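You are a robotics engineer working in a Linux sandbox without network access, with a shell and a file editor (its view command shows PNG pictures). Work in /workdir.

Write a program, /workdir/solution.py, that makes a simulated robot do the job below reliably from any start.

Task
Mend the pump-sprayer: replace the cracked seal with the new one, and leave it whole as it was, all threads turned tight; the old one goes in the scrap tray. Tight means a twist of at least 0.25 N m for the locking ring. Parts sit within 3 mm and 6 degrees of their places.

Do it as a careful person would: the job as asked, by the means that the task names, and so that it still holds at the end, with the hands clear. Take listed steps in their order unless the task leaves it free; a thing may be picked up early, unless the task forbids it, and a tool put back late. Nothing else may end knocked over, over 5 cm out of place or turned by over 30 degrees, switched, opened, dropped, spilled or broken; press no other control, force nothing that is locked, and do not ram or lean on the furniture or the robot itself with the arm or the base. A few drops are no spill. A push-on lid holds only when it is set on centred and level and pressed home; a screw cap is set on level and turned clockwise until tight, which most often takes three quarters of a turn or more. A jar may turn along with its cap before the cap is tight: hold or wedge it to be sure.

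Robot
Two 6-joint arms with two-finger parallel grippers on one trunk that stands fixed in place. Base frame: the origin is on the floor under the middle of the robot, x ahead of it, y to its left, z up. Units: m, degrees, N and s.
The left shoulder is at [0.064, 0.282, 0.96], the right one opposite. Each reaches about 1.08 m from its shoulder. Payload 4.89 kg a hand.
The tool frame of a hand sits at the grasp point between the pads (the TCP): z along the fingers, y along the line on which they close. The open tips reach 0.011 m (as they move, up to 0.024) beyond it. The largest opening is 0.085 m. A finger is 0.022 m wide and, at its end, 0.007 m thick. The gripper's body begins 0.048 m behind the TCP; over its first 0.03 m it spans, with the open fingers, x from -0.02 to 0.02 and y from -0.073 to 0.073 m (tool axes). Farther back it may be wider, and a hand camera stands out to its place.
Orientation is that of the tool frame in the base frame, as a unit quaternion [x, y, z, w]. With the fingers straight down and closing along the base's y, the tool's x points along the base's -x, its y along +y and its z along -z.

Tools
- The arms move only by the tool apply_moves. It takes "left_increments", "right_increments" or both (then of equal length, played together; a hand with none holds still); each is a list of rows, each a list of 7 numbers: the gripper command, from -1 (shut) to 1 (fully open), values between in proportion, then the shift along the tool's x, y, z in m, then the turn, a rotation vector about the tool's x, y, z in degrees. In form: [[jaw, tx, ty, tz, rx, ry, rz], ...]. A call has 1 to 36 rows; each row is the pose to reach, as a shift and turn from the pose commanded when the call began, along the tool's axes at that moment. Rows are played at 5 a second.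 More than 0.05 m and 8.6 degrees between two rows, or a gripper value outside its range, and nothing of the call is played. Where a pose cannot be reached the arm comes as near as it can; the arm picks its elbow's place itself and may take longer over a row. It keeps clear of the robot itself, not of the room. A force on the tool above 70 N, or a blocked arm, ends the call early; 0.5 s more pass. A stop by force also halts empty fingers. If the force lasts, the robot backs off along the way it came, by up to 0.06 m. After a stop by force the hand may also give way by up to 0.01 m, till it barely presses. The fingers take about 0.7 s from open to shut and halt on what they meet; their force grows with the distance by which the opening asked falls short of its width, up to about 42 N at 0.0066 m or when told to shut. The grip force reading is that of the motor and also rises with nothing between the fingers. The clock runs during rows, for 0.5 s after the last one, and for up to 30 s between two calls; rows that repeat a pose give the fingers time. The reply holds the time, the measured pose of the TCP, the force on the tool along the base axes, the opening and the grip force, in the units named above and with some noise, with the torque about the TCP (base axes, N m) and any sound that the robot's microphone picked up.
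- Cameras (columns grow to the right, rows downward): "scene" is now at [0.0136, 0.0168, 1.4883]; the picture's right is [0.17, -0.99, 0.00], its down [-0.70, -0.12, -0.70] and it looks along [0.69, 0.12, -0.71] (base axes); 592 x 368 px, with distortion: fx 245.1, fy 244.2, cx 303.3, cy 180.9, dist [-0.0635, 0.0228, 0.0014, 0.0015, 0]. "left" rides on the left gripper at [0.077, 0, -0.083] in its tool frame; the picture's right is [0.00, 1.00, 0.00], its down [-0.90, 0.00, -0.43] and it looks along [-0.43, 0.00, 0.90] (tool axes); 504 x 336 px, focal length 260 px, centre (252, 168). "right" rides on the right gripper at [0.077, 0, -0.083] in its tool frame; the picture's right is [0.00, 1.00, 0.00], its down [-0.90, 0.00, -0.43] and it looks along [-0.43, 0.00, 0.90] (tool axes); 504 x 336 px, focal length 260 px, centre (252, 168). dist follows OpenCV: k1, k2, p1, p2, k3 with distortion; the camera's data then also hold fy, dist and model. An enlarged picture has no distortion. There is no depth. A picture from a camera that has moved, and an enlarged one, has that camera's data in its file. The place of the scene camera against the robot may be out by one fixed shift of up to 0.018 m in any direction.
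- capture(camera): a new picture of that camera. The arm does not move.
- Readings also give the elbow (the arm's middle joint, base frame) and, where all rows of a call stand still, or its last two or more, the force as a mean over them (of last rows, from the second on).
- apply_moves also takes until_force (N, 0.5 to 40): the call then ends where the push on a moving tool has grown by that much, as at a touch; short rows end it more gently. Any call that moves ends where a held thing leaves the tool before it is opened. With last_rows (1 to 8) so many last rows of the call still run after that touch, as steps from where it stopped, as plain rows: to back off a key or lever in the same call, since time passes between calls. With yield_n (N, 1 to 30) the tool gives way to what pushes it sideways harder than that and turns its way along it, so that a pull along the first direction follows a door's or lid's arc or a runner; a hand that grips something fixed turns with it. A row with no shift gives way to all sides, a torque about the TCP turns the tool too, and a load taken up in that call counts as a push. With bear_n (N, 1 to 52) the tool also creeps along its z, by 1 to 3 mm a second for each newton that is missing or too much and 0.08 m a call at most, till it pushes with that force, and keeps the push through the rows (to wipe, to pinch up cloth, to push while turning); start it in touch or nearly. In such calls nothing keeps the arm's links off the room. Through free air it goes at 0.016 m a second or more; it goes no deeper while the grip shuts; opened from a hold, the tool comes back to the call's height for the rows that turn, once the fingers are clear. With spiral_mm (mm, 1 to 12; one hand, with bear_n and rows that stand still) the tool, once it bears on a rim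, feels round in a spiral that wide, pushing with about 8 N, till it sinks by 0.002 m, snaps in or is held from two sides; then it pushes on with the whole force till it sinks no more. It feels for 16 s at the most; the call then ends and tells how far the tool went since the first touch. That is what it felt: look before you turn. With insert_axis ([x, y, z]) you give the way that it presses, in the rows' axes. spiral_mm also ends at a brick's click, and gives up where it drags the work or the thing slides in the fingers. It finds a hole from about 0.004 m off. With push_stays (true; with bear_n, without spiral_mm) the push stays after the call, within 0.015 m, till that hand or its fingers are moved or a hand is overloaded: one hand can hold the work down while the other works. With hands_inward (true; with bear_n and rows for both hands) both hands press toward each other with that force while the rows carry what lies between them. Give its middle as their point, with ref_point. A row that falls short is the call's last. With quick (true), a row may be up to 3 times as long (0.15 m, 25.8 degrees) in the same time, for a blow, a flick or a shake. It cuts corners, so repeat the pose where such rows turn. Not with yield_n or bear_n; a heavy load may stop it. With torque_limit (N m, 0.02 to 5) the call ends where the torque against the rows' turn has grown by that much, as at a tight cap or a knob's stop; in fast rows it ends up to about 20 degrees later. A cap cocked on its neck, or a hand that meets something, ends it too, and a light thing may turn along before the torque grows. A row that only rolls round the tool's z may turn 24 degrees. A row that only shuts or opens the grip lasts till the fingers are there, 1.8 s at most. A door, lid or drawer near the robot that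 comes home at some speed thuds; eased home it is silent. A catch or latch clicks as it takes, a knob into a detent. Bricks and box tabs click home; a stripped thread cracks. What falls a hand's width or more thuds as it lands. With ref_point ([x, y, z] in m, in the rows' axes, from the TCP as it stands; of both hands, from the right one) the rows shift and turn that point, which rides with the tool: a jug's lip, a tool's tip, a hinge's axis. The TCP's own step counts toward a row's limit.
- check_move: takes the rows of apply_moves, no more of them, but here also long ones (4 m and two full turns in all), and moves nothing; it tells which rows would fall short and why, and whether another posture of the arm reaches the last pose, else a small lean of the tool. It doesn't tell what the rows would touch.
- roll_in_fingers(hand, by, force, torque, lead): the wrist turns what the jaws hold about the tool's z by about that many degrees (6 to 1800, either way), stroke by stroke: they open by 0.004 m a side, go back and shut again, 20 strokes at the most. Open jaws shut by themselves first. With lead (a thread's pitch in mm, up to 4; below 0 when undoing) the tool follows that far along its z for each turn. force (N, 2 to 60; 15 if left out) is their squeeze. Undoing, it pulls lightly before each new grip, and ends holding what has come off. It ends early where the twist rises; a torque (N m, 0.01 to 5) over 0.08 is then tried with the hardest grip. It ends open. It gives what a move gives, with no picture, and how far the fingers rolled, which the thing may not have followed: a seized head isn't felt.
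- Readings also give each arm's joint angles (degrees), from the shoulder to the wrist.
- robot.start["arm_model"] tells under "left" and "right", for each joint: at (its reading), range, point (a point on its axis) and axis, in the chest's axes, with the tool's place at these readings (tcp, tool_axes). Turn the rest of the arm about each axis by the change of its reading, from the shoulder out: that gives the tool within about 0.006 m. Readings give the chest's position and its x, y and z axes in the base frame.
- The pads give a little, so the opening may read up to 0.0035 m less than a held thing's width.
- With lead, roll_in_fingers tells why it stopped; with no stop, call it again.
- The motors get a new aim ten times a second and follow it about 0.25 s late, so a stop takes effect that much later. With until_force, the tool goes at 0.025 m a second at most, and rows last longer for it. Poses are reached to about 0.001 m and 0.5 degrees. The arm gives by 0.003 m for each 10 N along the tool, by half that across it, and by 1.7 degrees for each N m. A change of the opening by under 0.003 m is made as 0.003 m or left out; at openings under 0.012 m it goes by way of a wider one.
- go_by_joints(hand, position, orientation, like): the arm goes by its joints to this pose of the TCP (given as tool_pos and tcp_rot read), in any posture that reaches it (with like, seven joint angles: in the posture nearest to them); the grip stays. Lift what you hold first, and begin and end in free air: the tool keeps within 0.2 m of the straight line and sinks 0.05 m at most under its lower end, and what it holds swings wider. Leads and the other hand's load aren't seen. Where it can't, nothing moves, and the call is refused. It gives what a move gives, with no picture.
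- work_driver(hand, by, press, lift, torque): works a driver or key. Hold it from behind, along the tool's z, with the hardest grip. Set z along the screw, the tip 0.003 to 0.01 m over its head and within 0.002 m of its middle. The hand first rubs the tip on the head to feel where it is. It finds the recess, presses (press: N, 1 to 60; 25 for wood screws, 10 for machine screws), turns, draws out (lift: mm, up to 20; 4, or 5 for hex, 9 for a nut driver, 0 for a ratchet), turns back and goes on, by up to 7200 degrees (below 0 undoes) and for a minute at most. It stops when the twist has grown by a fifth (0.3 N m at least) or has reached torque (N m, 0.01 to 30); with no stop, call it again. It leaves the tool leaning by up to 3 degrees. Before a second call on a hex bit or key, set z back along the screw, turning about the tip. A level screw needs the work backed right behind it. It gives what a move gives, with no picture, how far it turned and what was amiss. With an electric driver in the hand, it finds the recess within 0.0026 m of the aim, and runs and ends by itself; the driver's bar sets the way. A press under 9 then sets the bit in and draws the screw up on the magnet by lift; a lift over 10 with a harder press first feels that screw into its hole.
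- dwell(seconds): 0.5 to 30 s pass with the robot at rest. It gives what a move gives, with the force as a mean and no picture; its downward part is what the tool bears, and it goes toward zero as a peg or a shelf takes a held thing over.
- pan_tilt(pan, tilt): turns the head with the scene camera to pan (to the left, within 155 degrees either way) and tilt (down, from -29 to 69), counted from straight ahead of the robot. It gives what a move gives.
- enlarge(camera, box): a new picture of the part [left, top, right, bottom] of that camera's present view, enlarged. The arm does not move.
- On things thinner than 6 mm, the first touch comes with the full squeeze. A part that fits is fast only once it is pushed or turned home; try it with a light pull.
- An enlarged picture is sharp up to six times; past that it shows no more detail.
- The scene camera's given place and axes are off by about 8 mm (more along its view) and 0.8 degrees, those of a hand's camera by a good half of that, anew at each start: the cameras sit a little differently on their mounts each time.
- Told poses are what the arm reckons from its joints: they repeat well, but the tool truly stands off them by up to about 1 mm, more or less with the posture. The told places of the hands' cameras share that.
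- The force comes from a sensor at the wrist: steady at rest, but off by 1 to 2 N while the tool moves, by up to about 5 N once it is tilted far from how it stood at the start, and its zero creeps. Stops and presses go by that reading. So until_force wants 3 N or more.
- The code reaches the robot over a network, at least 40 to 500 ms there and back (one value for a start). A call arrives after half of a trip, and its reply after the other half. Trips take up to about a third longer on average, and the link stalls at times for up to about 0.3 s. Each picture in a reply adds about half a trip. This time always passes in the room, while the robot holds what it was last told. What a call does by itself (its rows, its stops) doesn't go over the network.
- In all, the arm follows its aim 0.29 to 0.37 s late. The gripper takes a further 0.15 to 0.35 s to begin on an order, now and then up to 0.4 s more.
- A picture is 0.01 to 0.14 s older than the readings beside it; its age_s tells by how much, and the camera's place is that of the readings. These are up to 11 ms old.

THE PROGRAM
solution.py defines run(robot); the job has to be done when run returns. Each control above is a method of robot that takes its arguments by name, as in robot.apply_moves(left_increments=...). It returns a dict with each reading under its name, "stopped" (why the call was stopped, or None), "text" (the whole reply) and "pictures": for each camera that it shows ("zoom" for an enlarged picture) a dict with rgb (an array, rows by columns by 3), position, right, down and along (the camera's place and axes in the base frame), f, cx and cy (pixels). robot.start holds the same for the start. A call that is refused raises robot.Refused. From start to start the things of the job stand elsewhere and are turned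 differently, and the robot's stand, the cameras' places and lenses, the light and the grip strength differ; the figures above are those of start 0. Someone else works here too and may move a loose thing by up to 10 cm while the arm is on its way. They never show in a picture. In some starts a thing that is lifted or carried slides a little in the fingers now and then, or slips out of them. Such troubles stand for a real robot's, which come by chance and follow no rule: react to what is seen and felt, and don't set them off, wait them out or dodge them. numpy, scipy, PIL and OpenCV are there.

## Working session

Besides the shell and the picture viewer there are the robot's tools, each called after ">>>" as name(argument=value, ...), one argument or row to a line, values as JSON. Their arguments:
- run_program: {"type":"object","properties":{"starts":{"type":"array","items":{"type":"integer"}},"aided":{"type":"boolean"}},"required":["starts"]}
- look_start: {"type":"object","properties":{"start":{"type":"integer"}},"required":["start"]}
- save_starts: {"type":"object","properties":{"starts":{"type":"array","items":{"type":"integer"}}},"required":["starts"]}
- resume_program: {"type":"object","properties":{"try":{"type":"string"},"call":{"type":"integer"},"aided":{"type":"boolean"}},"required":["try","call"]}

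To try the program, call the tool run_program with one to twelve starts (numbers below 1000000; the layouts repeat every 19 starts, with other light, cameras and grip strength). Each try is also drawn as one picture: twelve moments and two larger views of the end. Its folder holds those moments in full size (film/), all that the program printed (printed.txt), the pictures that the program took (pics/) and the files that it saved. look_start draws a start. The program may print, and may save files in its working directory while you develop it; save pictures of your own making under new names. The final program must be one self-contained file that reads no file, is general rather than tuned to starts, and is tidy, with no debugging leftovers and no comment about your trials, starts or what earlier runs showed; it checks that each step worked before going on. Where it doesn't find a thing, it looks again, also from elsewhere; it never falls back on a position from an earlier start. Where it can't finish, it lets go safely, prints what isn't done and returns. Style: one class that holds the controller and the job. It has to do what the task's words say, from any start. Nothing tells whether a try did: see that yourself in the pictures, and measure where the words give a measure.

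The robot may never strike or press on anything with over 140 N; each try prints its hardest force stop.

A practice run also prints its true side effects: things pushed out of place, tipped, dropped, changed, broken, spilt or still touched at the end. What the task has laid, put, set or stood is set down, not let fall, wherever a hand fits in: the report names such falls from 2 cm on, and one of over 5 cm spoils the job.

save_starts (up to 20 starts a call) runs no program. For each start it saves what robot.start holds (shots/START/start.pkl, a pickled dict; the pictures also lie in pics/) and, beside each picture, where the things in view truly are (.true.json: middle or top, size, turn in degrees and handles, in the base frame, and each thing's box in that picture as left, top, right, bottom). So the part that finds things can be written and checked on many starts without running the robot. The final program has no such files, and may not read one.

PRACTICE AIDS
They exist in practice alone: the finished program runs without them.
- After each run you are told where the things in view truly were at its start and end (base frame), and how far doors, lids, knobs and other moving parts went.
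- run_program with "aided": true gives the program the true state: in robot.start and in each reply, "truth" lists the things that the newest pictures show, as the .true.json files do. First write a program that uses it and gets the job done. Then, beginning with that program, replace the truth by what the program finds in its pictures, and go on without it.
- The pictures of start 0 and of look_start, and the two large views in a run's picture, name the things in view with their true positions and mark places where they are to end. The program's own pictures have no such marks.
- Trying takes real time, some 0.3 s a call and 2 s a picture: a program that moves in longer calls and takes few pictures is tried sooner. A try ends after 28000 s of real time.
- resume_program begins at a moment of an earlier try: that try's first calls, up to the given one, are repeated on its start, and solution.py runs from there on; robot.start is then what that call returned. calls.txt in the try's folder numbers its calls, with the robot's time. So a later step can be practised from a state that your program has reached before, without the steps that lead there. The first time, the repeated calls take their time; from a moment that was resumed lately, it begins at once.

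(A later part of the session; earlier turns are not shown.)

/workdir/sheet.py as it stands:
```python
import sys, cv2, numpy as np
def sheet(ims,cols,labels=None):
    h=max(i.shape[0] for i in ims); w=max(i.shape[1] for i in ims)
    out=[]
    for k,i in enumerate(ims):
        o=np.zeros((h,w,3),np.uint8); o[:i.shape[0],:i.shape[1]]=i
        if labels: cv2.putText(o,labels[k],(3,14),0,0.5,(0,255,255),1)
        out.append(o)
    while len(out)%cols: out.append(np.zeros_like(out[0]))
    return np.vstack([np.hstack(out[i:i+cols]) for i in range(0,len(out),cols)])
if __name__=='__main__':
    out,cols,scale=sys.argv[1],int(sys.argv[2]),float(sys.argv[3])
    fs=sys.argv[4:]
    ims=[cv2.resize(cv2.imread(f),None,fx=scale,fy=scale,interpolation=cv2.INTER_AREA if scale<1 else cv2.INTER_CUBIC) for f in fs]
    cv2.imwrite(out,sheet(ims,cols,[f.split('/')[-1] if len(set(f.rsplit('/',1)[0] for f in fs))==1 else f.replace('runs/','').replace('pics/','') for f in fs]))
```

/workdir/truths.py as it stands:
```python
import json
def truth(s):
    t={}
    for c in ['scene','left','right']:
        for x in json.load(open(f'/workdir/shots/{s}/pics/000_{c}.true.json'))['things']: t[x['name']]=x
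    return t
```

```bash
cd /workdir; cat src/b_model.py src/c_vision.py
```

```text
    # ------------------------------------------------------------------ models of the things

    @staticmethod
    def turned_shape(name):
        """Surface points, sharp rims, side walls and the filled section of a turned part."""
        shape = {'skin': [], 'rims': [], 'walls': [], 'tubes': [], 'section': np.zeros((640, 240), np.uint8)}
        for colour, corners in SECTIONS[name]:
            cv2.fillPoly(shape['section'], [np.int32(np.array(corners) * 4)], 1)
            corners = np.array(corners) / 1000
            for before, here, after in zip(np.roll(corners, 1, 0), corners, np.roll(corners, -1, 0)):
                normals = [np.array([d[1], -d[0]]) / np.hypot(*d) for d in (here - before, after - here)]
                if here[0] > 0 and np.linalg.det(normals) > 0.4:
                    out = (normals[0] + normals[1]) * 0.0005
                    shape['rims'].append((colour, circle(*here, 48), circle(*here + out, 48),
                                          np.cross(UP, circle(1, 0, 48))))
                if normals[1][0] > 0.5 and np.hypot(*(after - here)) > 0.003:
                    shape['walls'].append((colour, line(here, after, 0.0015)[1:-1], normals[1]))
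                for radius, height in line(here, after, 0.005)[:-1] if normals[1][0] > -0.5 else []:
                    shape['skin'].append((colour, circle(radius, height, int(radius * 1200) + 1)))
        for colour, radius, start, end in TUBES if name == 'tank' else []:
            start, end = (np.array([x, 0, height]) / 1000 for x, height in (start, end))
            ball = np.vstack([np.eye(3), -np.eye(3)]) * radius / 1000
            shape['skin'] += [(colour, centre + ball) for centre in line(start, end, 0.006)]
            if colour == 'green':
                shape['tubes'].append((colour, radius / 1000, start, end))
        return shape

    @staticmethod
    def box_shape(name):
        """Surface points and sharp rims of the block or the tray."""
        colour, (length, width, height) = BOXES[name]
        corners = np.array([(1, 1, 0), (-1, 1, 0), (-1, -1, 0), (1, -1, 0)]) * (length, width, 0) / 2
        shape = {'skin': [], 'rims': [], 'walls': [], 'tubes': []}
        for start, end in zip(corners, np.roll(corners, -1, 0)):
            side = line(start, end, 0.005)[1:-1]
            shape['skin'] += [(colour, side + UP * level) for level in line(0, height, 0.012)]
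            for inset in (0, 0.003) if name == 'tray' else (0,):
                top = side[1:-1] * (1 - 2 * inset / np.array([length, width, 1])) + UP * height
                shape['rims'].append((colour, top, top + UP * 0.001, np.tile(end - start, (len(top), 1))))
        for x, radius in HOLES.values() if name == 'block' else []:
            rim = circle(radius, height, 48) + (x, 0, 0)
            shape['rims'].append((colour, rim, rim + UP * 0.001, np.cross(UP, circle(1, 0, 48))))
            shape['skin'] += [(tint, circle(radius + margin, height, 24) + (x, 0, 0))
                              for tint, margin in ((colour, 0.002), ('dark', -0.002))]
        return shape

    def where(self, name):
        """Frame of a thing or a hand in the base frame."""
        if name in HANDS:
            return tool_frame(self.pose(name))
        parent, offset = self.places[name]
        return offset if parent is None else self.where(parent) @ offset

    def attach(self, name, parent, where=None):
        """Note that a thing rides on another one or a hand, or with no parent stands by itself."""
        where = self.where(name) if where is None else where
        self.places[name] = (parent, where if parent is None else np.linalg.inv(self.where(parent)) @ where)

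    def group(self, name):
        """A thing and all that rides on it."""
        riders = [other for other, (parent, _) in self.places.items() if parent == name]
        return [name] + [member for other in riders for member in self.group(other)]

    def skin(self, names):
        """Surface points of things in the base frame, and the colour of each."""
        points, colours = [np.zeros((0, 3))], []
        for name in names:
            where = self.where(name)
            for colour, patch in self.shapes[name]['skin']:
                points.append(apply(where, patch))
                colours += [colour] * len(patch)
        return np.vstack(points), np.array(colours)

    def inside(self, name, points):
        """Which points lie in a thing's solid body."""
        local = apply(np.linalg.inv(self.where(name)), points)
        if name in BOXES:
            size = np.array(BOXES[name][1])
            return (name == 'block') & (np.abs(local - UP * size / 2) < size / 2).all(-1)
        section = self.shapes[name]['section']
        row = np.rint(local[..., 2] * 4000).astype(int)
        column = np.rint(np.hypot(local[..., 0], local[..., 1]) * 4000).astype(int)
        near = (row >= 0) & (row < section.shape[0]) & (column < section.shape[1])
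        return near & (section[row * near, column * near] > 0)

    # ------------------------------------------------------------------ pictures

    @staticmethod
    def white_balance(picture):
        """Gains that make the palest of a picture's bright parts neutral."""
        pixels = cv2.blur(picture['rgb'].astype(np.float32) / 255, (5, 5)).reshape(-1, 3)
        pixels = pixels[pixels.max(1) < 0.95]
        pixels = pixels[pixels.max(1) >= np.percentile(pixels.max(1), 70)]
        paleness = pixels.min(1) / pixels.max(1)
        white = np.median(pixels[paleness >= np.percentile(paleness, 70)], axis=0)
        return white.mean() / white

    def colour_masks(self, camera, picture):
        """A picture, balanced and smoothed, and where it shows each of the known colours."""
        rgb = cv2.GaussianBlur(picture['rgb'].astype(np.float32) / 255 * self.gains[camera], (0, 0), 0.8)
        hsv = cv2.cvtColor(rgb, cv2.COLOR_RGB2HSV)
        hsv[..., 0] = (hsv[..., 0] + 60) % 360 - 60
        masks = {name: ((hsv >= low) & (hsv <= high)).all(-1) for name, (low, high) in COLOURS.items()}
        masks['dark'] = hsv[..., 2] < 0.6 * ndimage.maximum_filter(hsv[..., 2], int(picture['f'] / 12))
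        return rgb, {name: mask.astype(np.float32) for name, mask in masks.items()}

    def develop(self, hand, picture):
        """A hand camera's picture with its calibrated place, its colour masks and the hand's state."""
        left, _, right = np.linalg.svd(np.column_stack([picture[k] for k in ('right', 'down', 'along')]))
        told = frame(picture['position'])
        told[:3, :3] = left @ right
        rgb, masks = self.colour_masks(hand, picture)
        self.brackets[hand] = np.linalg.inv(self.where(hand)) @ told
        return {'hand': hand, 'told': told, 'f': picture['f'], 'centre': (picture['cx'], picture['cy']),
                'image': np.sqrt(rgb), 'masks': masks, 'raw': picture['rgb'],
                'tool': self.where(hand), 'opening': self.read(hand, 'gripper_width')}

    def camera(self, view):
        """Calibrated frame of the camera that took a view."""
        return view['told'] @ self.mounts[view['hand']]

    def project(self, view, points):
        """Pixel coordinates (array indices) of points; far outside the picture when behind it."""
        local = apply(np.linalg.inv(self.camera(view)), points)
        return local[..., :2] / np.maximum(local[..., 2:], 1e-4) * view['f'] + view['centre'] - 0.5

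    @staticmethod
    def sample(image, pixels):
        """Values of an image at pixel coordinates, not a number outside it."""
        flat = np.clip(pixels, -9, 9999).astype(np.float32).reshape(-1, 2)
        padded = np.resize(flat, (len(flat) // 1024 + 1, 1024, 2))
        values = cv2.remap(image, padded, None, cv2.INTER_LINEAR, borderValue=(np.nan,) * 4)
        return values.reshape(-1, *image.shape[2:])[:len(flat)].reshape(pixels.shape[:-1] + image.shape[2:])

    def capture(self, hand):
        return self.develop(hand, self.robot.capture(camera=hand)['pictures'][hand])

    def enlarge(self, hand, points):
        """A view of the part of a hand camera's picture that holds these points."""
        size = self.lenses[hand]['size']
        pixels = self.project(dict(self.lenses[hand], hand=hand, told=self.where(hand) @ self.brackets[hand]), points)
        share = np.clip((np.ptp(pixels, axis=0) + 36) / size, 0.2, 1).max()
        if share > 0.85:
            return self.capture(hand)
        corner = np.clip((pixels.min(0) + pixels.max(0) - share * size) / 2, 0, size * (1 - share))
        box = [int(value) for value in (*corner, *corner + share * size)]
        return self.develop(hand, self.robot.enlarge(camera=hand, box=box)['pictures']['zoom'])

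    def hidden(self, eye, points, things, skip=0):
        """Which points these things hide from an eye, not counting the first `skip` mm of the way."""
        sight = (eye - points) / np.linalg.norm(eye - points, axis=1, keepdims=True)
        steps = np.r_[np.arange(skip, 20), np.arange(20, 110, 2), np.arange(110, 300, 8)] / 1000
        rays = points[:, None] + sight[:, None] * steps[:, None]
        return np.any([self.inside(name, rays).any(-1) for name in things], axis=0)

    def visible(self, view, points, skip=0):
        """Which points are in the picture and hidden neither by a known thing nor by the fingers."""
        pixels = self.project(view, points)
        framed = ((pixels > 2) & (pixels < np.array(view['raw'].shape[1::-1]) - 3)).all(-1)
        eye = self.camera(view)[:3, 3]
        distance = np.linalg.norm(points - eye, axis=1, keepdims=True)
        shares = np.minimum(np.arange(0.05, 0.17, 0.002), distance - 0.002) / distance
        rays = eye + (points - eye)[:, None] * shares[..., None]
        x, y, z = np.moveaxis(apply(np.linalg.inv(view['tool']), rays), -1, 0)
        gap, back = np.abs(y) - view['opening'] / 2, self.fingertip(view['opening']) - z
        finger = ((np.abs(x) < 0.012) & (back > -0.001) & (back < 0.08)
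                  & (gap > 0) & (gap < 0.011 + 0.5 * np.maximum(back - 0.02, 0)))
        return framed & ~finger.any(-1) & ~self.hidden(eye, points, self.places, skip)

    def outline(self, view, names):
        """Points on the edges of things that a view should show, their directions and colours."""
        edges = []
        for name in names:
            where, shape = self.where(name), self.shapes[name]
            eye = apply(np.linalg.inv(where), self.camera(view)[None, :3, 3])[0]
            pieces = list(shape['rims'])
            for (colour, wall, normal), side in itertools.product(shape['walls'], (-1, 1)):
                cosine = (wall[0, 0] - normal[1] * (eye[2] - wall[0, 1]) / normal[0]) / np.hypot(*eye[:2])
                if abs(cosine) < 0.98:
                    plane = np.array([heading(bearing(eye) + side * np.degrees(np.arccos(cosine))), UP])
                    pieces.append((colour, wall @ plane, (wall + normal * 0.0007) @ plane,
                                   np.tile((-normal[1], normal[0]) @ plane, (len(wall), 1))))
            for colour, radius, start, end in shape['tubes']:
                across = np.cross(end - start, eye - start)
                core = line(start, end, 0.002)
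                for out in np.outer((-1, 1), across / np.linalg.norm(across)):
                    pieces.append((colour, core + out * radius, core, np.tile(end - start, (len(core), 1))))
            edges += [(apply(where, on), apply(where, off), along @ where[:3, :3].T, [colour] * len(on))
                      for colour, on, off, along in pieces]
        on, off, along, colours = (np.concatenate(column) for column in zip(*edges))
        seen = self.visible(view, off)
        return on[seen], along[seen] / np.linalg.norm(along[seen], axis=1, keepdims=True), colours[seen]

    def edge_evidence(self, view, names, pivot, reach):
        """For each expected edge point: how much the picture looks like that edge at each offset across
        it, and how far a shift (m) or a tilt (degrees) of the pivot frame carries it. Offsets
        count in mm, or in steps of two pixels where those are longer."""
        points, along, colours = self.outline(view, names)
        pixels = self.project(view, points)
        tangent = self.project(view, points + along * 1e-4) - pixels
        tangent /= np.linalg.norm(tangent, axis=1, keepdims=True)
        distance = np.linalg.norm(points - self.camera(view)[:3, 3], axis=1, keepdims=True)
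        scale = np.maximum(view['f'] / distance / 1000, 2)
        normal = tangent[:, ::-1] * (1, -1)
        motions = [np.tile(axis, (len(points), 1)) for axis in pivot[:3, :3].T]
        motions += [np.cross(axis, points - pivot[:3, 3]) * np.pi / 180 for axis in pivot[:3, :3].T]
        gain = np.column_stack([((self.project(view, points + motion * 1e-4) - pixels) * normal).sum(1)
                                for motion in motions]) * 1e4 / scale
        offsets = np.arange(-reach, reach + 0.01, EDGE_STEP)
        across = pixels[:, None] + (normal * scale)[:, None] * offsets[:, None]
        strips = [across[:, :, None] + (normal * side)[:, None, None]
                  + tangent[:, None, None] * np.array([-2, 0, 2])[:, None] for side in (-1, 1, -3, 3)]
        near, far = (self.sample(view['image'], strip).mean(2) for strip in strips[:2])
        step = np.linalg.norm(near - far, axis=-1)
        coloured = np.zeros_like(step)
        for colour in set(colours):
            rows = colours == colour
            sides = [self.sample(view['masks'][colour], strip[rows]).mean(2) for strip in strips[2:]]
            coloured[rows] = np.maximum(*sides) ** 2
        evidence = np.nan_to_num(coloured * step ** 2 / (step ** 2 + 0.025 ** 2))
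        peak = np.nan_to_num(step) * (evidence > 0.2)
        ridge = (peak >= ndimage.maximum_filter1d(peak, 5, axis=1)) * evidence
        return ridge, gain

    def fit(self, name, views, spread, pivot=None):
        """Move a thing's model till its edges lie on those in the views, starting within about `spread`
        (three shifts in m, three tilts in degrees) along the pivot's axes. Returns the share of the
        expected edges that were found."""
        names = self.group(name)
        spread = np.maximum(spread, 1e-6)
        moved = np.zeros(6)
        random = np.random.default_rng(0)
        for width in (1.0, 0.4, 0.15, 0.06, 0.03):
            about = self.where(name) if pivot is None else pivot
            reach = 2 + round(2500 * spread[:3].max() * width)
            ridge, gain = (np.vstack(part) for part in
                           zip(*[self.edge_evidence(view, names, about, reach) for view in views]))
            if len(ridge) < 25:
                return 0.0
            blur = 0.25 + 0.5 * width
            offsets = np.arange(ridge.shape[1]) * EDGE_STEP - reach
            closeness = np.exp(-0.5 * ((offsets[:, None] - offsets) / blur) ** 2)
            response = (ridge[:, :, None] * closeness).max(1)
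            best = np.zeros(6)
            for shrink in (1, 0.4, 0.15):
                trials = np.vstack([best, best + random.normal(size=(700, 6)) * spread * width * shrink])
                index = np.rint((trials @ gain.T + reach) / EDGE_STEP).clip(0, len(offsets) - 1).astype(int)
                support = response[np.arange(len(gain)), index].mean(1)
                best = trials[np.argmax(support - 0.004 * (((moved + trials) / spread) ** 2).sum(1))]
            for _ in range(4):
                weight = ridge * np.exp(-0.5 * ((offsets - (gain @ best)[:, None]) / blur) ** 2)
                found, weight = offsets[weight.argmax(1)], weight.max(1)
                normal = gain.T * weight
                best = np.linalg.solve(normal @ gain + np.diag(spread ** -2.0), normal @ found - moved / spread ** 2)
            moved += best
            shift = about @ frame(best[:3], best[3:]) @ np.linalg.inv(about)
            self.attach(name, self.places[name][0], shift @ self.where(name))
        near = np.abs(offsets - (gain @ best)[:, None]) < 0.7
        return float(((ridge * near).max(1) > 0.3).mean())
```

```bash
cd /workdir; cat src/d_survey.py; cat dev.py; cat sv.py; cat tmp/t1.py; cat lg.sh mk.sh
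```

```text
    def agreement(self, views, frames, points, colours):
        """For each frame and each of a thing's points, how far the views show its colour there."""
        carried = apply(frames, points)
        agreeing, seen = np.zeros(carried.shape[:2]), np.ones(carried.shape[:2])
        for view in views:
            pixels = self.project(view, carried)
            for colour in set(colours):
                values = self.sample(view['masks'][colour], pixels[:, colours == colour])
                agreeing[:, colours == colour] += np.nan_to_num(values)
                seen[:, colours == colour] += np.isfinite(values)
        return agreeing / seen

    def excusing(self, view, name):
        """A view in which what may hide a thing (fingers, their load, the tank) doesn't count against it."""
        tip, half = self.fingertip(view['opening']), view['opening'] / 2
        finger = np.array([(x, half + y, z) for x in (-0.018, 0.018)
                           for y, z in ((0, tip), (0.012, tip), (-0.025, -0.06), (0.04, -0.05))])
        covers = [apply(view['tool'], finger * (1, side, 1)) for side in (-1, 1)]
        covers += [self.skin([part])[0] for part in self.held(view['hand']) if part != name]
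        if name != 'tank':
            covers.append(apply(self.where('tank'), np.vstack([circle(0.055, h, 24) for h in (0, 0.11)])))
        covered = np.zeros(view['raw'].shape[:2], np.uint8)
        for points in covers:
            cv2.fillConvexPoly(covered, cv2.convexHull(np.int32(self.project(view, points).clip(-3000, 3000))), 1)
        masks = {colour: np.where((covered > 0) & ~((mask > 0) & (colour == 'blue')), np.float32('nan'), mask)
                 for colour, mask in view['masks'].items()}
        return dict(view, masks=masks)

    def search(self, name, views, spots):
        """Put a thing's model where its colours best match the views, trying these spots."""
        random = np.random.default_rng(0)
        views = [self.excusing(view, name) for view in views]
        points, colours = self.skin(self.group(name))
        eyes = apply(self.where(name), np.array([(0, 0.3, 0.6), (0, -0.3, 0.6)]))
        outer = ~np.all([self.hidden(eye, points, self.group(name), skip=3) for eye in eyes], 0)
        weight = np.array([np.sum(outer & (colours == colour)) + 10.0 for colour in colours]) ** -0.7 * outer
        chosen = random.choice(len(points), 100, p=weight / weight.sum())
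        points, colours = apply(np.linalg.inv(self.where(name)), points[chosen]), colours[chosen]
        halo = circle(np.hypot(*points[:, :2].T).max() + 0.03, 0, 12)
        points, colours = np.vstack([points, halo]), np.r_[colours, [self.shapes[name]['skin'][0][0]] * 12]
        votes = np.r_[np.full(100, 1 / 100), np.full(12, -0.5 / 12)]

        def frames(trials):
            return frame(np.column_stack([trials[:, :2], np.full(len(trials), self.counter)]),
                         trials[:, 2:] * UP)

        def best(trials, count):
            return trials[np.argsort(-self.agreement(views, frames(trials), points, colours) @ votes)[:count]]

        def turned(places, yaws):
            return np.array([(*place[:2], yaw) for place in places for yaw in yaws])

        trials = best(turned(spots, (0, 45, 90, 135) if name in BOXES else (0,)), 30)
        trials = best(turned(trials, range(0, 360, 6)), 20)
        for step in (0.004, 0.002, 0.001):
            nearby = trials + random.normal(size=(60, len(trials), 3)) * step * (1, 1, 1000)
            nearby[::3] += (0, 0, 180)
            trials = best(np.vstack([trials, *nearby]), 20)
        self.attach(name, None, frames(trials[:1])[0])

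    def orient(self, views):
        """Turn the tank's model till its handle and nozzle lie on those in the views; tell whether they do."""
        points, colours = zip(*[(point, colour) for colour, _, start, end in TUBES for point in
                                line((start[0], 0, start[1]), (end[0], 0, end[1]), 4) / 1000])
        frames = self.where('tank') @ frame(np.zeros((180, 3)), np.outer(np.arange(180) * 2, UP))
        points, colours = apply(frames, np.array(points)), np.array(colours)
        hits, seen = np.zeros(180), np.zeros(180)
        for view in views:
            visible = self.visible(view, points.reshape(-1, 3)).reshape(180, -1)
            for colour in set(colours):
                values = self.sample(view['masks'][colour], self.project(view, points[:, colours == colour]))
                hits += (np.nan_to_num(values) * visible[:, colours == colour]).sum(1)
            seen += visible.sum(1)
        best = np.argmax(ndimage.gaussian_filter1d(hits - 0.4 * seen, 1.5, mode='wrap'))
        self.attach('tank', None, frames[best])
        return hits[best] > max(0.45 * seen[best], 12)

    def coloured_share(self, name, views):
        """The share of a thing's visible points that have their colour within a millimetre in the views."""
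        points, colours = self.skin(self.group(name))
        points, colours = points[::3], colours[::3]
        values = []
        for view in views:
            seen = self.visible(view, points, skip=2)
            for colour in set(colours[seen]):
                around = points[seen & (colours == colour), None] + circle(0.001, 0, 4)
                values.extend(np.nan_to_num(self.sample(view['masks'][colour], self.project(view, around))).max(1))
        return np.mean(values) if len(values) > 15 else 0.0

    def measure(self, name, views, spread=(0.003, 0.003, 0.001, 0, 0, 3), least=0.5):
        """Fit a standing thing's model to the views and tell whether the thing is really there. If it
        isn't, the model stays as it was."""
        parent, offset = self.places[name]
        outcomes = []
        for yaw in (0, 180) if self.group(name) == ['block'] else (0,):
            self.places[name] = (parent, levelled(offset) @ frame((0, 0, 0), UP * yaw))
            outcomes.append((self.fit(name, views, spread), self.places[name]))
        edges, self.places[name] = max(outcomes, key=lambda outcome: outcome[0])
        if edges > least and self.coloured_share(name, views) > 0.55:
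            return True
        self.places[name] = (parent, offset)
        return False

    def measure_held(self, name, view):
        """Find how a part lies in the fingers, where it may have slid; tell whether that worked."""
        hand, offset = self.places[name]
        squash, across = np.eye(4), offset[1, :3]
        if name.endswith('seal'):
            squash[:3, :3] -= np.outer(across, across) * (1 - view['opening'] / 0.045)
        best = (0.5, offset)
        for slide, turn in ((0, 0), *itertools.product((-0.006, 0, 0.006), (-14, 0, 14))):
            grip = frame(UP * GRIPS[name][1])
            self.places[name] = (hand, grip @ frame(UP * slide, (0, turn, 0)) @ np.linalg.inv(grip) @ offset @ squash)
            edges = self.fit(name, [view], (0.003, 0.0007, 0.003, 1, 5, 1), self.where(hand) @ grip)
            if edges > best[0] and self.coloured_share(name, [view]) > 0.5:
                best = (edges, self.places[name][1] @ np.linalg.inv(squash))
            if best[0] > 0.78:
                break
        self.places[name] = (hand, best[1])
        return best[0] > 0.5

    def detect(self, name, views, spots):
        """Search the views for a thing that stands at one of these spots; tell whether it is there."""
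        before = self.places[name]
        for _ in range(3):
            if len(spots) == 0:
                break
            self.search(name, views, spots)
            self.fit(name, views, (0.003, 0.003, 0.001, 0, 0, 3))
            self.search(name, views, self.where(name)[None, :3, 3])
            if (name != 'tank' or self.orient(views)) and self.measure(name, views):
                return True
            spots = spots[np.linalg.norm(spots - self.where(name)[:3, 3], axis=1) > 0.04]
        self.places[name] = before
        return False

    # ------------------------------------------------------------------ calibration and the map

    def calibrate(self, hand, views, doubt):
        """Find a camera's true mount from the counter's pattern, as seen from several sides, and the
        counter's height, which may be off by `doubt`. False if the views have too little in common."""
        features = []
        for view in views:
            grey = cv2.normalize(view['image'].mean(2), None, 0, 255, cv2.NORM_MINMAX).astype(np.uint8)
            marks, looks = cv2.SIFT_create(3000, contrastThreshold=0.015,
                                           enable_precise_upscale=True).detectAndCompute(grey, None)
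            if len(marks) > 30:
                flat = (np.array([mark.pt for mark in marks]) + 0.5 - view['centre']) / view['f']
                features.append((view['told'], np.column_stack([flat, np.ones(len(flat))]), looks))
        pairs = []
        for (told_a, rays_a, looks_a), (told_b, rays_b, looks_b) in itertools.combinations(features, 2):
            index = np.array([(a.queryIdx, a.trainIdx) for a, b in cv2.BFMatcher().knnMatch(looks_a, looks_b, 2)
                              if a.distance < 0.8 * b.distance])
            if len(index) >= 20:
                a, b = rays_a[index[:, 0]], rays_b[index[:, 1]]
                flat = cv2.findHomography(a[:, :2], b[:, :2], cv2.RANSAC, 0.005)[1].ravel() > 0
                if flat.sum() >= 20:
                    pairs.append((told_a, a[flat], told_b, b[flat]))
        if len(pairs) < 4:
            return False

        def on_counter(x, told, rays):
            camera = told @ frame(x[:3], x[3:6])
            rays = rays @ camera[:3, :3].T
            return camera[:2, 3] + rays[:, :2] * (self.counter + doubt * x[6] - camera[2, 3]) / rays[:, 2:]

        def misfit(x):
            gaps = [(on_counter(x, *pair[:2]) - on_counter(x, *pair[2:])).ravel() / 0.0007
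                    * min(1, np.sqrt(60 / len(pair[1]))) for pair in pairs]
            return np.concatenate(gaps + [x[:3] / 0.005, x[3:6] / 0.6, x[6:]])

        result = least_squares(misfit, np.zeros(7), loss='soft_l1', x_scale=(0.001,) * 3 + (0.06,) * 4)
        if np.median(np.abs(result.fun)) > 1:
            return False
        self.mounts[hand] = frame(result.x[:3], result.x[3:6])
        self.counter += doubt * result.x[6]
        return True

    def bare_counter(self, views):
        """The map's cells where two views of one camera show the same pattern at the counter's height."""
        def local(image):
            return cv2.blur(image, (11, 11))

        patterns = []
        for view in views:
            grey = self.sample(view['image'].mean(2), self.project(view, self.cells + UP * self.counter))
            pattern = np.nan_to_num(grey - ndimage.uniform_filter(np.nan_to_num(grey), 7))
            patterns.append(pattern * ndimage.binary_erosion(np.isfinite(grey), iterations=4))
        bare = np.zeros(self.room.shape, bool)
        for (view_a, a), (view_b, b) in itertools.combinations(zip(views, patterns), 2):
            if view_a['hand'] == view_b['hand']:
                alike = local(a * b) / np.sqrt((local(a * a) + 1e-4) * (local(b * b) + 1e-4))
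                bare |= ndimage.binary_opening(alike > 0.55, iterations=6)
        labels = ndimage.label(bare)[0]
        largest = labels == np.argmax(np.bincount(labels.ravel(), minlength=2)[1:]) + 1
        return ndimage.binary_erosion(ndimage.binary_fill_holes(largest), iterations=5)

    def chart(self, bare):
        """Note how much room there is at each cell, and take whatever lies behind the counter's
        free part, such as a wall or a leaflet, to rise steeply from it."""
        things = cKDTree(self.skin(self.places)[0][:, :2])
        under = things.query(self.cells[..., :2], distance_upper_bound=0.02)[0] < 1
        free = ndimage.binary_fill_holes(ndimage.binary_closing(bare | under, iterations=8))
        self.room = ndimage.distance_transform_edt(free) * CELL
        beyond = ndimage.distance_transform_edt(~free) * CELL
        behind = np.maximum.accumulate(free, axis=0) & ~free & (beyond < 0.25)
        heights = self.counter + np.minimum(2.5 * beyond, 0.28)
        self.fixtures = (self.cells + UP * heights[..., None])[::3, ::3][behind[::3, ::3]]

    def spots(self, room, near=None, within=1.0, every=4):
        """Places on the counter with that much room, within some distance of a point."""
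        spots = self.cells[::every, ::every][self.room[::every, ::every] >= room] + UP * self.counter
        return spots if near is None else spots[np.linalg.norm((spots - near)[:, :2], axis=1) < within]


# ---------------------------------------------------------------- development wrapper
import time, traceback, pickle, functools
np.set_printoptions(precision=1, suppress=True, linewidth=220)
TN={'tank':'pump sprayer tank','block':'parts block','tray':'scrap tray','new seal':'new seal','old seal':'cracked seal','barrel':'pump barrel','ring':'locking ring','plunger':'pump plunger'}
LEN={'new seal':.014,'old seal':.014,'barrel':.104,'ring':.03,'plunger':.098,'block':.05,'tray':.025,'tank':.15}
class Tap:
    def __init__(s,r): s.r=r; s.start=r.start; s.Refused=r.Refused; s.n=0; s.truth={}; s.clock=0
    def __getattr__(s,k):
        def call(**kw):
            s.n+=1; rep=getattr(s.r,k)(**kw); s.clock=rep.get('clock',s.clock)
            for x in rep.get('truth') or []: s.truth[x['name']]=dict(x,n=s.n)
            ex=[l for l in rep['text'].split('\n') if l and not l.startswith(('left_','right_','chest','head pan','clock','left joints','right joints'))] if k=='apply_moves' else []
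            ex=[l for l in ex if 'as was asked' not in l and 'amount asked' not in l]
            if ex: LOG('   !!',k,ex)
            return rep
        return call
_log=open('log.txt','w'); _depth=[0]; _tap=[None]
def LOG(*a): print('%4d %6.1f'%(_tap[0].n,_tap[0].clock),' '*_depth[0],*a,file=_log,flush=True)
class Dev(SprayerMender):
    k=0; _e=0
    def fit(s,*a,**k):
        e=super().fit(*a,**k); s._e=max(e,s._e); return e
    def coloured_share(s,*a):
        s._c=super().coloured_share(*a); return s._c
    def measure(s,name,views,*a,**k):
        s._c=-1; s._e=0; T0=s.where(name); return s.report(name,views,T0,super().measure(name,views,*a,**k))
    def measure_held(s,name,view):
        s._c=-1; s._e=0; T0=s.where(name); return s.report(name,[view],T0,super().measure_held(name,view))
    def report(s,name,views,T0,ok):
        T=s.where(name); c=T[:3,3]+T[:3,2]*LEN[name]/2
        if name=='tank': c=c+T[:3,0]*.0035
        t=s.robot.truth.get(TN[name]); err=''
        if t and t['n']>=s.robot.n-1: err='err %s truetilt %s'%((c-t['centre'])*1000,t['tilt'])+(' yawerr %.1f'%wrap(bearing(T[:3,0])-t['yaw']) if name=='tank' else '')
        par=s.places[name][0]
        LOG('measure %s on %s: %s e%.2f c%.2f at %s lean %.1f moved %s'%(name,par,'ok' if ok else 'FAIL',s._e,s._c,T[:3,3]*1000,np.degrees(np.arccos(min(1,T[2,2]))),(T-T0)[:3,3]*1000),err,('rel %s'%(s.places[name][1][:3,3]*1000) if par else ''),('w %.1f N %.1f'%(s.read(par,'gripper_width')*1000,s.read(par,'finger_force')) if par in HANDS else ''))
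        vw=views[-1]; im=vw['raw'][:,:,::-1].copy()
        for u in s.project(vw,s.outline(vw,s.group(name))[0]): cv2.circle(im,(int(round(u[0]*4)),int(round(u[1]*4))),3,(255,0,255) if ok else (0,0,255),-1,cv2.LINE_AA,2)
        cv2.imwrite('m%03d_%s%s.jpg'%(s.robot.n,name.replace(' ',''),'' if ok else '_FAIL'),im)
        return ok
    def move(s,hand,*c,**k):
        r=super().move(hand,*c,**k)
        if 'until_force' in k: LOG('guarded',hand,'stop' if r else 'free','short',(s.pose(hand)-c[-1])[:3]*1000,'z %.1f'%(s.pose(hand)[2]*1000),'F',s.read(hand,'contact_force'))
        return r
    def grip(s,hand,w):
        r=super().grip(hand,w); LOG('grip',hand,w,'->',r,'N',s.read(hand,'finger_force'),'F',s.read(hand,'contact_force')); return r
    def screw(s,d,st,**k):
        r=super().screw(d,st,**k); LOG('screw %.1f'%d,r,'az %.1f z %.1f'%(s.pose('left')[3],s.pose('left')[2]*1000),'T',s.read('left','ft_torque').tolist(),'F',s.read('left','contact_force')); return r
    def travel(s,hand,goal):
        LOG('travel',hand,goal*(1000,1000,1000,1,1,1)); return super().travel(hand,goal)
    def dump(s,tag):
        pickle.dump({'poses':{h:s.pose(h) for h in HANDS},**{k:v for k,v in s.__dict__.items() if k not in('robot','shapes','cells','readings')}},open('state_%03d_%s.pkl'%(s.robot.n,tag),'wb'))
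def _wrap(n):
    f=getattr(Dev,n)
    def g(s,*a,**k):
        LOG('>',n,*[x for x in a if isinstance(x,(str,type(None)))]); _depth[0]+=1; t=time.process_time()
        if n in('transfer','put_back','make_room'): s.room=s.room.astype('f2'); s.dump(n); s.room=s.room.astype('f8')
        try:
            r=f(s,*a,**k)
            if n in('spot_knob',): LOG('=',r*1000)
            if n in('calibrate','touch_counter'): LOG('=',r,'counter %.1f'%(s.counter*1000),{h:s.mounts[h][:3,3]*1000 for h in HANDS})
            return r
        except Exception as e: LOG('RAISE',n,repr(e)); raise
        finally: _depth[0]-=1
    setattr(Dev,n,g)
for _n in 'review survey spot_knob calibrate touch_counter find detect grasp release take set_down transfer press_seal steady let_go unscrew screw_on shift_tank make_room put_back withdraw'.split(): _wrap(_n)
def snap(d,hand,tag):
    cv2.imwrite('x%03d_%s.jpg'%(d.robot.n+1,tag),d.robot.capture(camera=hand)['pictures'][hand]['rgb'][:,:,::-1])
def tru(d,name):
    t=d.robot.truth.get(TN[name]); return t and (np.array(t['centre'])*1000,t['tilt'],t['n'])
def V(*a): return np.array(a+(0,)*(6-len(a)),float)
def run(robot):
    _tap[0]=Tap(robot); robot.start.setdefault('pictures',{}); d=Dev(_tap[0])
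    if 'STATE' in globals():
        d.__dict__.update(pickle.loads(zlib.decompress(base64.b64decode(STATE)))); d.room=d.room.astype('f8'); _tap[0].n=CALL
        d.readings=d.robot.dwell(seconds=0.5)
    try: MAIN(d)
    except Exception: LOG(traceback.format_exc()); print(traceback.format_exc()[-600:])
    LOG('END cpu %.0f'%time.process_time())
def MAIN(d): d.mend()
"""Offline survey from a run's pictures: SV(run,start) has .views, .knob, .bare"""
import pickle, re, numpy as np, cv2, glob, json
from final import *
from rv import pic
from truths import truth
np.set_printoptions(precision=1, suppress=True, linewidth=220)
class R:
    class Refused(Exception): pass
class SV(SprayerMender):
    def __init__(s,run):
        r=R(); pics={}
        for c in ('scene','left','right'):
            j=json.load(open(f'{run}/pics/000_{c}.json')); p={k:np.array(v) if isinstance(v,list) else v for k,v in j.items()}
            p['rgb']=cv2.imread(f'{run}/pics/000_{c}.png')[:,:,::-1].copy(); pics[c]=p
        r.start={'pictures':pics,'left_gripper_width':.085,'right_gripper_width':.085}
        super().__init__(r); s.run=run
        s.poses={'left':np.array([.36,.42,1.3,180,0,0.]),'right':np.array([.36,-.42,1.3,180,0,0.])}
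        s.views={'left':[],'right':[]}
        log=open(f'{run}/log.txt').read().split('\n')
        calls=[int(l.split()[0]) for l in open(f'{run}/calls.txt') if 'capture' in l]
        for l in log:
            if 'touch_counter' in l: break
            if l.split()[2:3]==['='] and '{' not in l: s.knob=np.array(re.findall(r'-?[\d.]+',l.split('=')[1]),float)/1000
            if 'travel' in l:
                n=int(l.split()[0]); h=l.split()[3]; pose=np.array(re.findall(r'-?[\d.]+',l.split('[')[1]),float)/(1000,1000,1000,1,1,1)
                if abs(pose[2]-1.3)<1e-6 and abs(pose[0]-.36)<1e-6: continue
                k=min(c for c in calls if c>n); s.poses[h]=pose; s.views[h].append(s.develop(h,pic(run,k)))
        s.counter=s.knob[2]-.2
        for h in ('right','left'): s.calibrate(h,s.views[h],.03)
        s.all=s.views['left']+s.views['right']; s.bare=s.bare_counter(s.all)
        s.room=ndimage.distance_transform_edt(ndimage.binary_dilation(s.bare,iterations=30))*CELL
        s.places['tank']=(None,frame(s.knob))
        s.places.update({part:('tank',frame(UP*SEATS[part])) for part in SEATS if part!='new seal'})
    def pose(s,h): return s.poses[h].copy()
    def read(s,h,n): return 0.085
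    def overlay(s,vw,names,z=1):
        im=cv2.resize(vw['raw'][:,:,::-1],None,fx=z,fy=z,interpolation=cv2.INTER_CUBIC)
        for u in (s.project(vw,s.outline(vw,names)[0])+.5)*z-.5: cv2.circle(im,(int(round(u[0]*4)),int(round(u[1]*4))),3,(255,0,255),-1,cv2.LINE_AA,2)
        return im
import sys,time,itertools; sys.path.insert(0,'/workdir')
from sv import *
for run in sys.argv[1:]:
    st=int(run.split('start')[1]); s=SV(run); t=truth(st%19)['pump sprayer tank']
    t0=time.time(); ok=s.detect('tank',s.all,s.spots(CELL,s.knob,.1)); w=s.where('tank').copy(); out=[]
    print(run,ok,'yawerr %.1f'%wrap(bearing(w[:3,0])-t['yaw']),'%.1fs'%(time.time()-t0))
    for vs in ([0,1],[2,3],[4,5],[6,7],[8,9],[10,11]):
        s.attach('tank',None,w@frame((0,0,0),(0,0,77)))
        ok=s.orient([s.all[i] for i in vs if i<len(s.all)]); out.append('%s %.0f'%(ok,wrap(bearing(s.where('tank')[:3,0])-t['yaw'])))
    print('   ',out)
#!/bin/bash
# lg.sh run from_call to_call
awk -v a=${2:-0} -v b=${3:-9999} '$1+0>=a && $1+0<=b' runs/$1/log.txt | grep -vE "> (steady|release|let_go|detect)" | sed 's/ truetilt/ tt/; s/measure //; s/  */ /g' | cut -c1-${4:-200}
#!/bin/bash
# mk.sh [dev [extra.py]] : build solution.py
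cd /workdir; cat src/[a-z]_*.py > final.py
if [ "$1" = dev ]; then cat final.py dev.py $2 > solution.py; else cp final.py solution.py; fi
python3 -c "import ast;ast.parse(open('solution.py').read())"; wc -l final.py
```

View /workdir/start0/pics/000_scene.png

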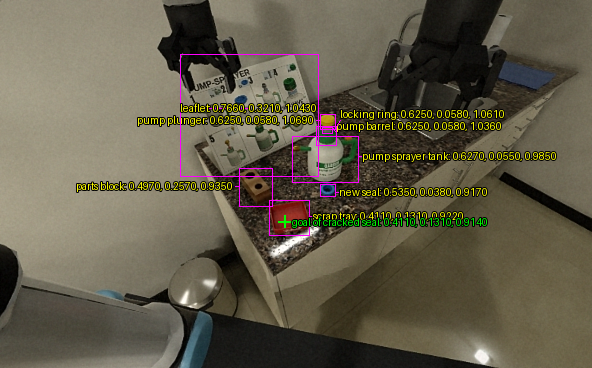

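```bash
cd /workdir; ./mk.sh dev; ./lg.sh 031_start204 0 100; python3 tmp/t1.py runs/031_start204; ls runs/031_start204 | head -50
```

```text
1427 final.py
 0 0.0 > survey
 0 0.0 travel left [ 360. 420. 1300. 180. 0. 0.]
 1 3.2 travel right [ 360. -420. 1300. 180. 0. 0.]
 2 6.6 > spot_knob
 4 6.6 = [ 392.5 -8.8 1214.2]
 4 6.6 travel right [ 392.5 -8.8 1374.2 231. 0. 0. ]
 6 11.1 travel right [ 392.5 -8.8 1374.2 156. 0. 0. ]
 8 14.7 travel right [ 342.2 -71. 1374.2 201. -22. 0. ]
 10 17.4 travel right [ 286.4 -140.1 1334.2 231. 20. 0. ]
 12 20.7 travel right [ 392.5 -8.8 1374.2 306. 0. 0. ]
 14 25.0 travel right [ 342.2 -71. 1374.2 341. -15. 0. ]
 16 27.6 > calibrate right
 16 27.6 = True counter 911.6 {'left': array([0., 0., 0.]), 'right': array([ 4.8, 2.2, -3.9])}
 16 27.6 travel right [ 360. -420. 1300. 180. 0. 0.]
 17 35.8 travel left [ 392.5 -8.8 1271.6 127.8 0. 0. ]
 19 39.7 travel left [ 392.5 -8.8 1271.6 52.8 0. 0. ]
 21 43.2 travel left [ 343.5 54.4 1271.6 97.8 -22. 0. ]
 23 45.9 travel left [ 280.6 135.5 1231.6 127.8 20. 0. ]
 25 49.4 travel left [ 392.5 -8.8 1271.6 202.8 0. 0. ]
 27 53.7 travel left [ 343.5 54.4 1271.6 237.8 -15. 0. ]
 29 56.2 > calibrate left
 29 56.2 = True counter 910.7 {'left': array([ 4.2, -0.5, -4.7]), 'right': array([ 4.8, 2.2, -3.9])}
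 29 56.2 > find tank
 29 56.2 travel left [ 343.5 54.4 1270.7 237.8 -15. 0. ]
 31 87.6 travel left [ 360. 420. 1300. 180. 0. 0.]
 31 87.6 RAISE find RuntimeError('there is no clear way for the left hand')
 31 87.6 RAISE survey RuntimeError('there is no clear way for the left hand')
 31 87.6 > withdraw
 31 87.6 travel left [ 360. 420. 1300. 180. 0. 0.]
 31 87.6 travel right [ 360. -420. 1300. 180. 0. 0.]
 32 90.1 END cpu 35
runs/031_start204 False yawerr 99.0 24.2s
    ['False 28', 'False -48', 'False 160', 'False 150', 'False 88', 'False 164']
calls.txt
film
film.png
log.txt
pics
printed.txt
solution.py
```

```bash
cd /workdir; python3 -c "
from truths import truth
for k,v in truth(14).items(): print(k,v['centre'],v.get('yaw'))"; ls runs/031_start204/pics | head -8; python3 sheet.py tmp/a.png 2 1 $(ls runs/031_start204/pics/003*.png runs/031_start204/pics/004*.png)
```

```text
pump sprayer tank [0.575, -0.014, 0.985] -99.0
new seal [0.444, -0.168, 0.917] 112.0
pump barrel [0.576, -0.01, 1.036] -98.0
pump plunger [0.576, -0.01, 1.069] -99.0
locking ring [0.576, -0.01, 1.061] -99.0
000_left.json
000_left.png
000_right.json
000_right.png
000_scene.json
000_scene.png
004_scene.json
004_scene.pngTraceback (most recent call last):
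  File "<string>", line 3, in <module>
    for k,v in truth(14).items(): print(k,v['centre'],v.get('yaw'))
                                          ~^^^^^^^^^^
KeyError: 'centre'
ls: cannot access 'runs/031_start204/pics/003*.png': No such file or directory
```

View /workdir/tmp/a.png

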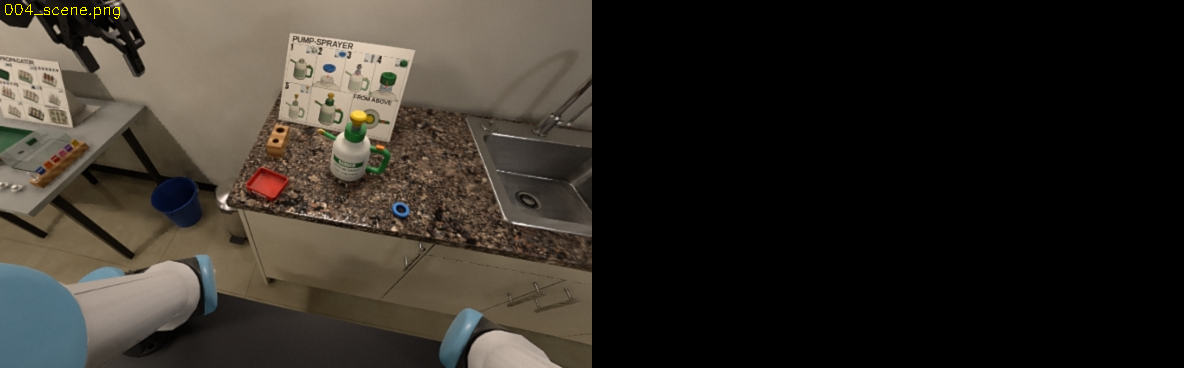

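```bash
cd /workdir; cat ed.py; cat truths.py; python3 -c "
from truths import truth
import numpy as np
for l in range(19):
    t=truth(l); a=t['pump barrel']['centre']; s=t['new seal']; b=s.get('centre')
    if b is None: print(l,s); continue
    d=np.subtract(b,a); print(l,'r %.0f'%(np.hypot(*d[:2])*1000),'az rel handle %.0f'%((np.degrees(np.arctan2(d[1],d[0]))-t['pump sprayer tank']['yaw']+180)%360-180),b,s.get('tilt'), t['pump sprayer tank'].get('tilt'))
"; ./lg.sh 031_start194 30 90 | head -60
```

```text
import sys
def rep(f,a,b,n=1):
    p='/workdir/src/'+f if not f.startswith('/') else f
    s=open(p).read(); assert s.count(a)==n,(f,a[:60],s.count(a)); open(p,'w').write(s.replace(a,b))
import json
def truth(s):
    t={}
    for c in ['scene','left','right']:
        for x in json.load(open(f'/workdir/shots/{s}/pics/000_{c}.true.json'))['things']: t[x['name']]=x
    return t
0 r 92 az rel handle -107 [0.535, 0.038, 0.917] 0 0
1 r 135 az rel handle -84 [0.557, -0.116, 0.917] 0 0
2 r 98 az rel handle -153 [0.568, -0.039, 0.917] 0 0
3 r 57 az rel handle -75 [0.649, -0.105, 0.92] 6 0
4 r 77 az rel handle -85 [0.703, -0.101, 0.917] 0 0
5 r 58 az rel handle -45 [0.637, -0.216, 0.92] 5 0
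6 r 62 az rel handle -171 [0.63, -0.056, 0.919] 5 0
7 r 70 az rel handle -147 [0.536, 0.031, 0.917] 1 2
8 r 87 az rel handle -53 [0.59, -0.058, 0.917] 0 0
9 r 83 az rel handle -179 [0.615, -0.136, 0.917] 0 0
10 r 191 az rel handle -68 [0.624, -0.146, 0.917] 0 0
11 r 91 az rel handle -49 [0.501, 0.038, 0.917] 0 0
12 r 130 az rel handle -75 [0.648, -0.076, 0.917] 0 0
13 r 76 az rel handle -157 [0.74, -0.132, 0.917] 0 0
14 r 206 az rel handle -31 [0.444, -0.168, 0.917] 0 0
15 r 101 az rel handle -91 [0.703, -0.077, 0.917] 0 0
16 r 126 az rel handle -90 [0.298, -0.131, 0.917] 0 0
17 r 52 az rel handle -163 [0.59, -0.135, 0.92] 10 0
18 r 189 az rel handle -58 [0.53, -0.143, 0.917] 0 0
 31 105.3 guarded left free short [-0.2 -0.7 0.6] z 945.0 F [0. 0.6 0.7]
 32 107.7 guarded left stop short [-0.4 -0.6 7.8] z 934.2 F [-0.4 0.8 1.8]
 33 109.1 = None counter 910.2 {'left': array([-0. , -1. , -3.7]), 'right': array([-0.1, -1.4, 4.5])}
 33 109.1 > calibrate left
 33 109.1 = True counter 910.2 {'left': array([-0.1, -1.1, -3.7]), 'right': array([-0.1, -1.4, 4.5])}
 33 109.1 > calibrate right
 33 109.1 = True counter 910.2 {'left': array([-0.1, -1.1, -3.7]), 'right': array([-0.2, -2. , 5. ])}
 33 109.1 tank on None: ok e0.77 c0.90 at [728.1 -26.8 911.2] lean 0.0 moved [ 0.2 -0.1 -0.3] err [0.3 0.8 1.2] tt 0 yawerr -0.5 
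 33 109.1 block on None: ok e0.74 c0.93 at [531.1 151.1 910. ] lean 0.0 moved [-0.1 -0.1 -0.4] err [-0.9 0.1 -0. ] tt 0 
 33 109.1 tray on None: ok e0.89 c0.97 at [505.5 -70.1 908.3] lean 0.0 moved [-0. -0.1 -0.8] err [-0.5 0.9 -1.2] tt 0 
 33 109.1 new seal on None: ok e0.79 c0.92 at [702.5 -99.7 909.4] lean 0.0 moved [ 0. -0.2 -0.7] err [-0.5 1.3 -0.6] tt 0 
 33 109.1 > make_room
 33 109.1 > shift_tank
 33 109.1 travel left [ 360. 420. 1300. 180. 0. 0.]
 34 129.8 > grasp right tank
 34 129.8 travel right [ 726.4 -28.9 1151.9 230.5 10. -0. ]
 37 139.3 tank on None: ok e0.65 c0.94 at [728.4 -27.3 910.9] lean 0.0 moved [ 0.2 -0.6 -0.3] err [0.5 0.2 0.9] tt 0 yawerr -0.5 
 39 146.0 guarded right free short [0.2 0.2 0.2] z 1081.9 F [-0.1 0.1 0. ]
 40 146.0 tank on None: ok e0.61 c0.95 at [727.8 -27.7 912.2] lean 0.0 moved [-0.5 -0.4 1.3] err [-0. -0.2 2.2] tt 0 yawerr -0.5 
 41 149.1 grip right 0.0 -> 0.0552 N 37.2 F [-0.3 -0.1 0.4]
 44 157.2 guarded right stop short [-0.9 0.6 9. ] z 1082.6 F [-0.3 0. -1.4]
 45 159.2 grip right 0.078 -> 0.0784 N 0.1 F [-0.5 -0.3 0.3]
 47 161.3 tank on None: ok e0.73 c0.92 at [698.7 96.3 913.1] lean 0.0 moved [-1. 0.3 0.4] err [-0.9 0.1 3.1] tt 0 yawerr 0.9 
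 47 161.3 > review
 47 161.3 travel left [ 613. 139.7 1270.2 153.1 0. 0. ]
 48 165.6 !! apply_moves ['stops so far: 1, the hardest at 70 N', 'stopped in row 12 (left hand): the force on the tool passed its limit at 70 N (the readings are from after the stop); the commanded p
 48 165.6 RAISE review RuntimeError('the left hand was stopped: stopped in row 12 (left hand): the force on the tool passed its limit at 70 N (the readings are from after the stop); the commanded pose
 48 165.6 > withdraw
 48 165.6 travel left [ 360. 420. 1300. 180. 0. 0.]
 49 169.1 !! apply_moves ['stops so far: 1, the hardest at 70 N']
 49 169.1 travel right [ 360. -420. 1300. 180. 0. 0.]
 50 176.2 !! apply_moves ['stops so far: 1, the hardest at 70 N']
 50 176.2 END cpu 52
```

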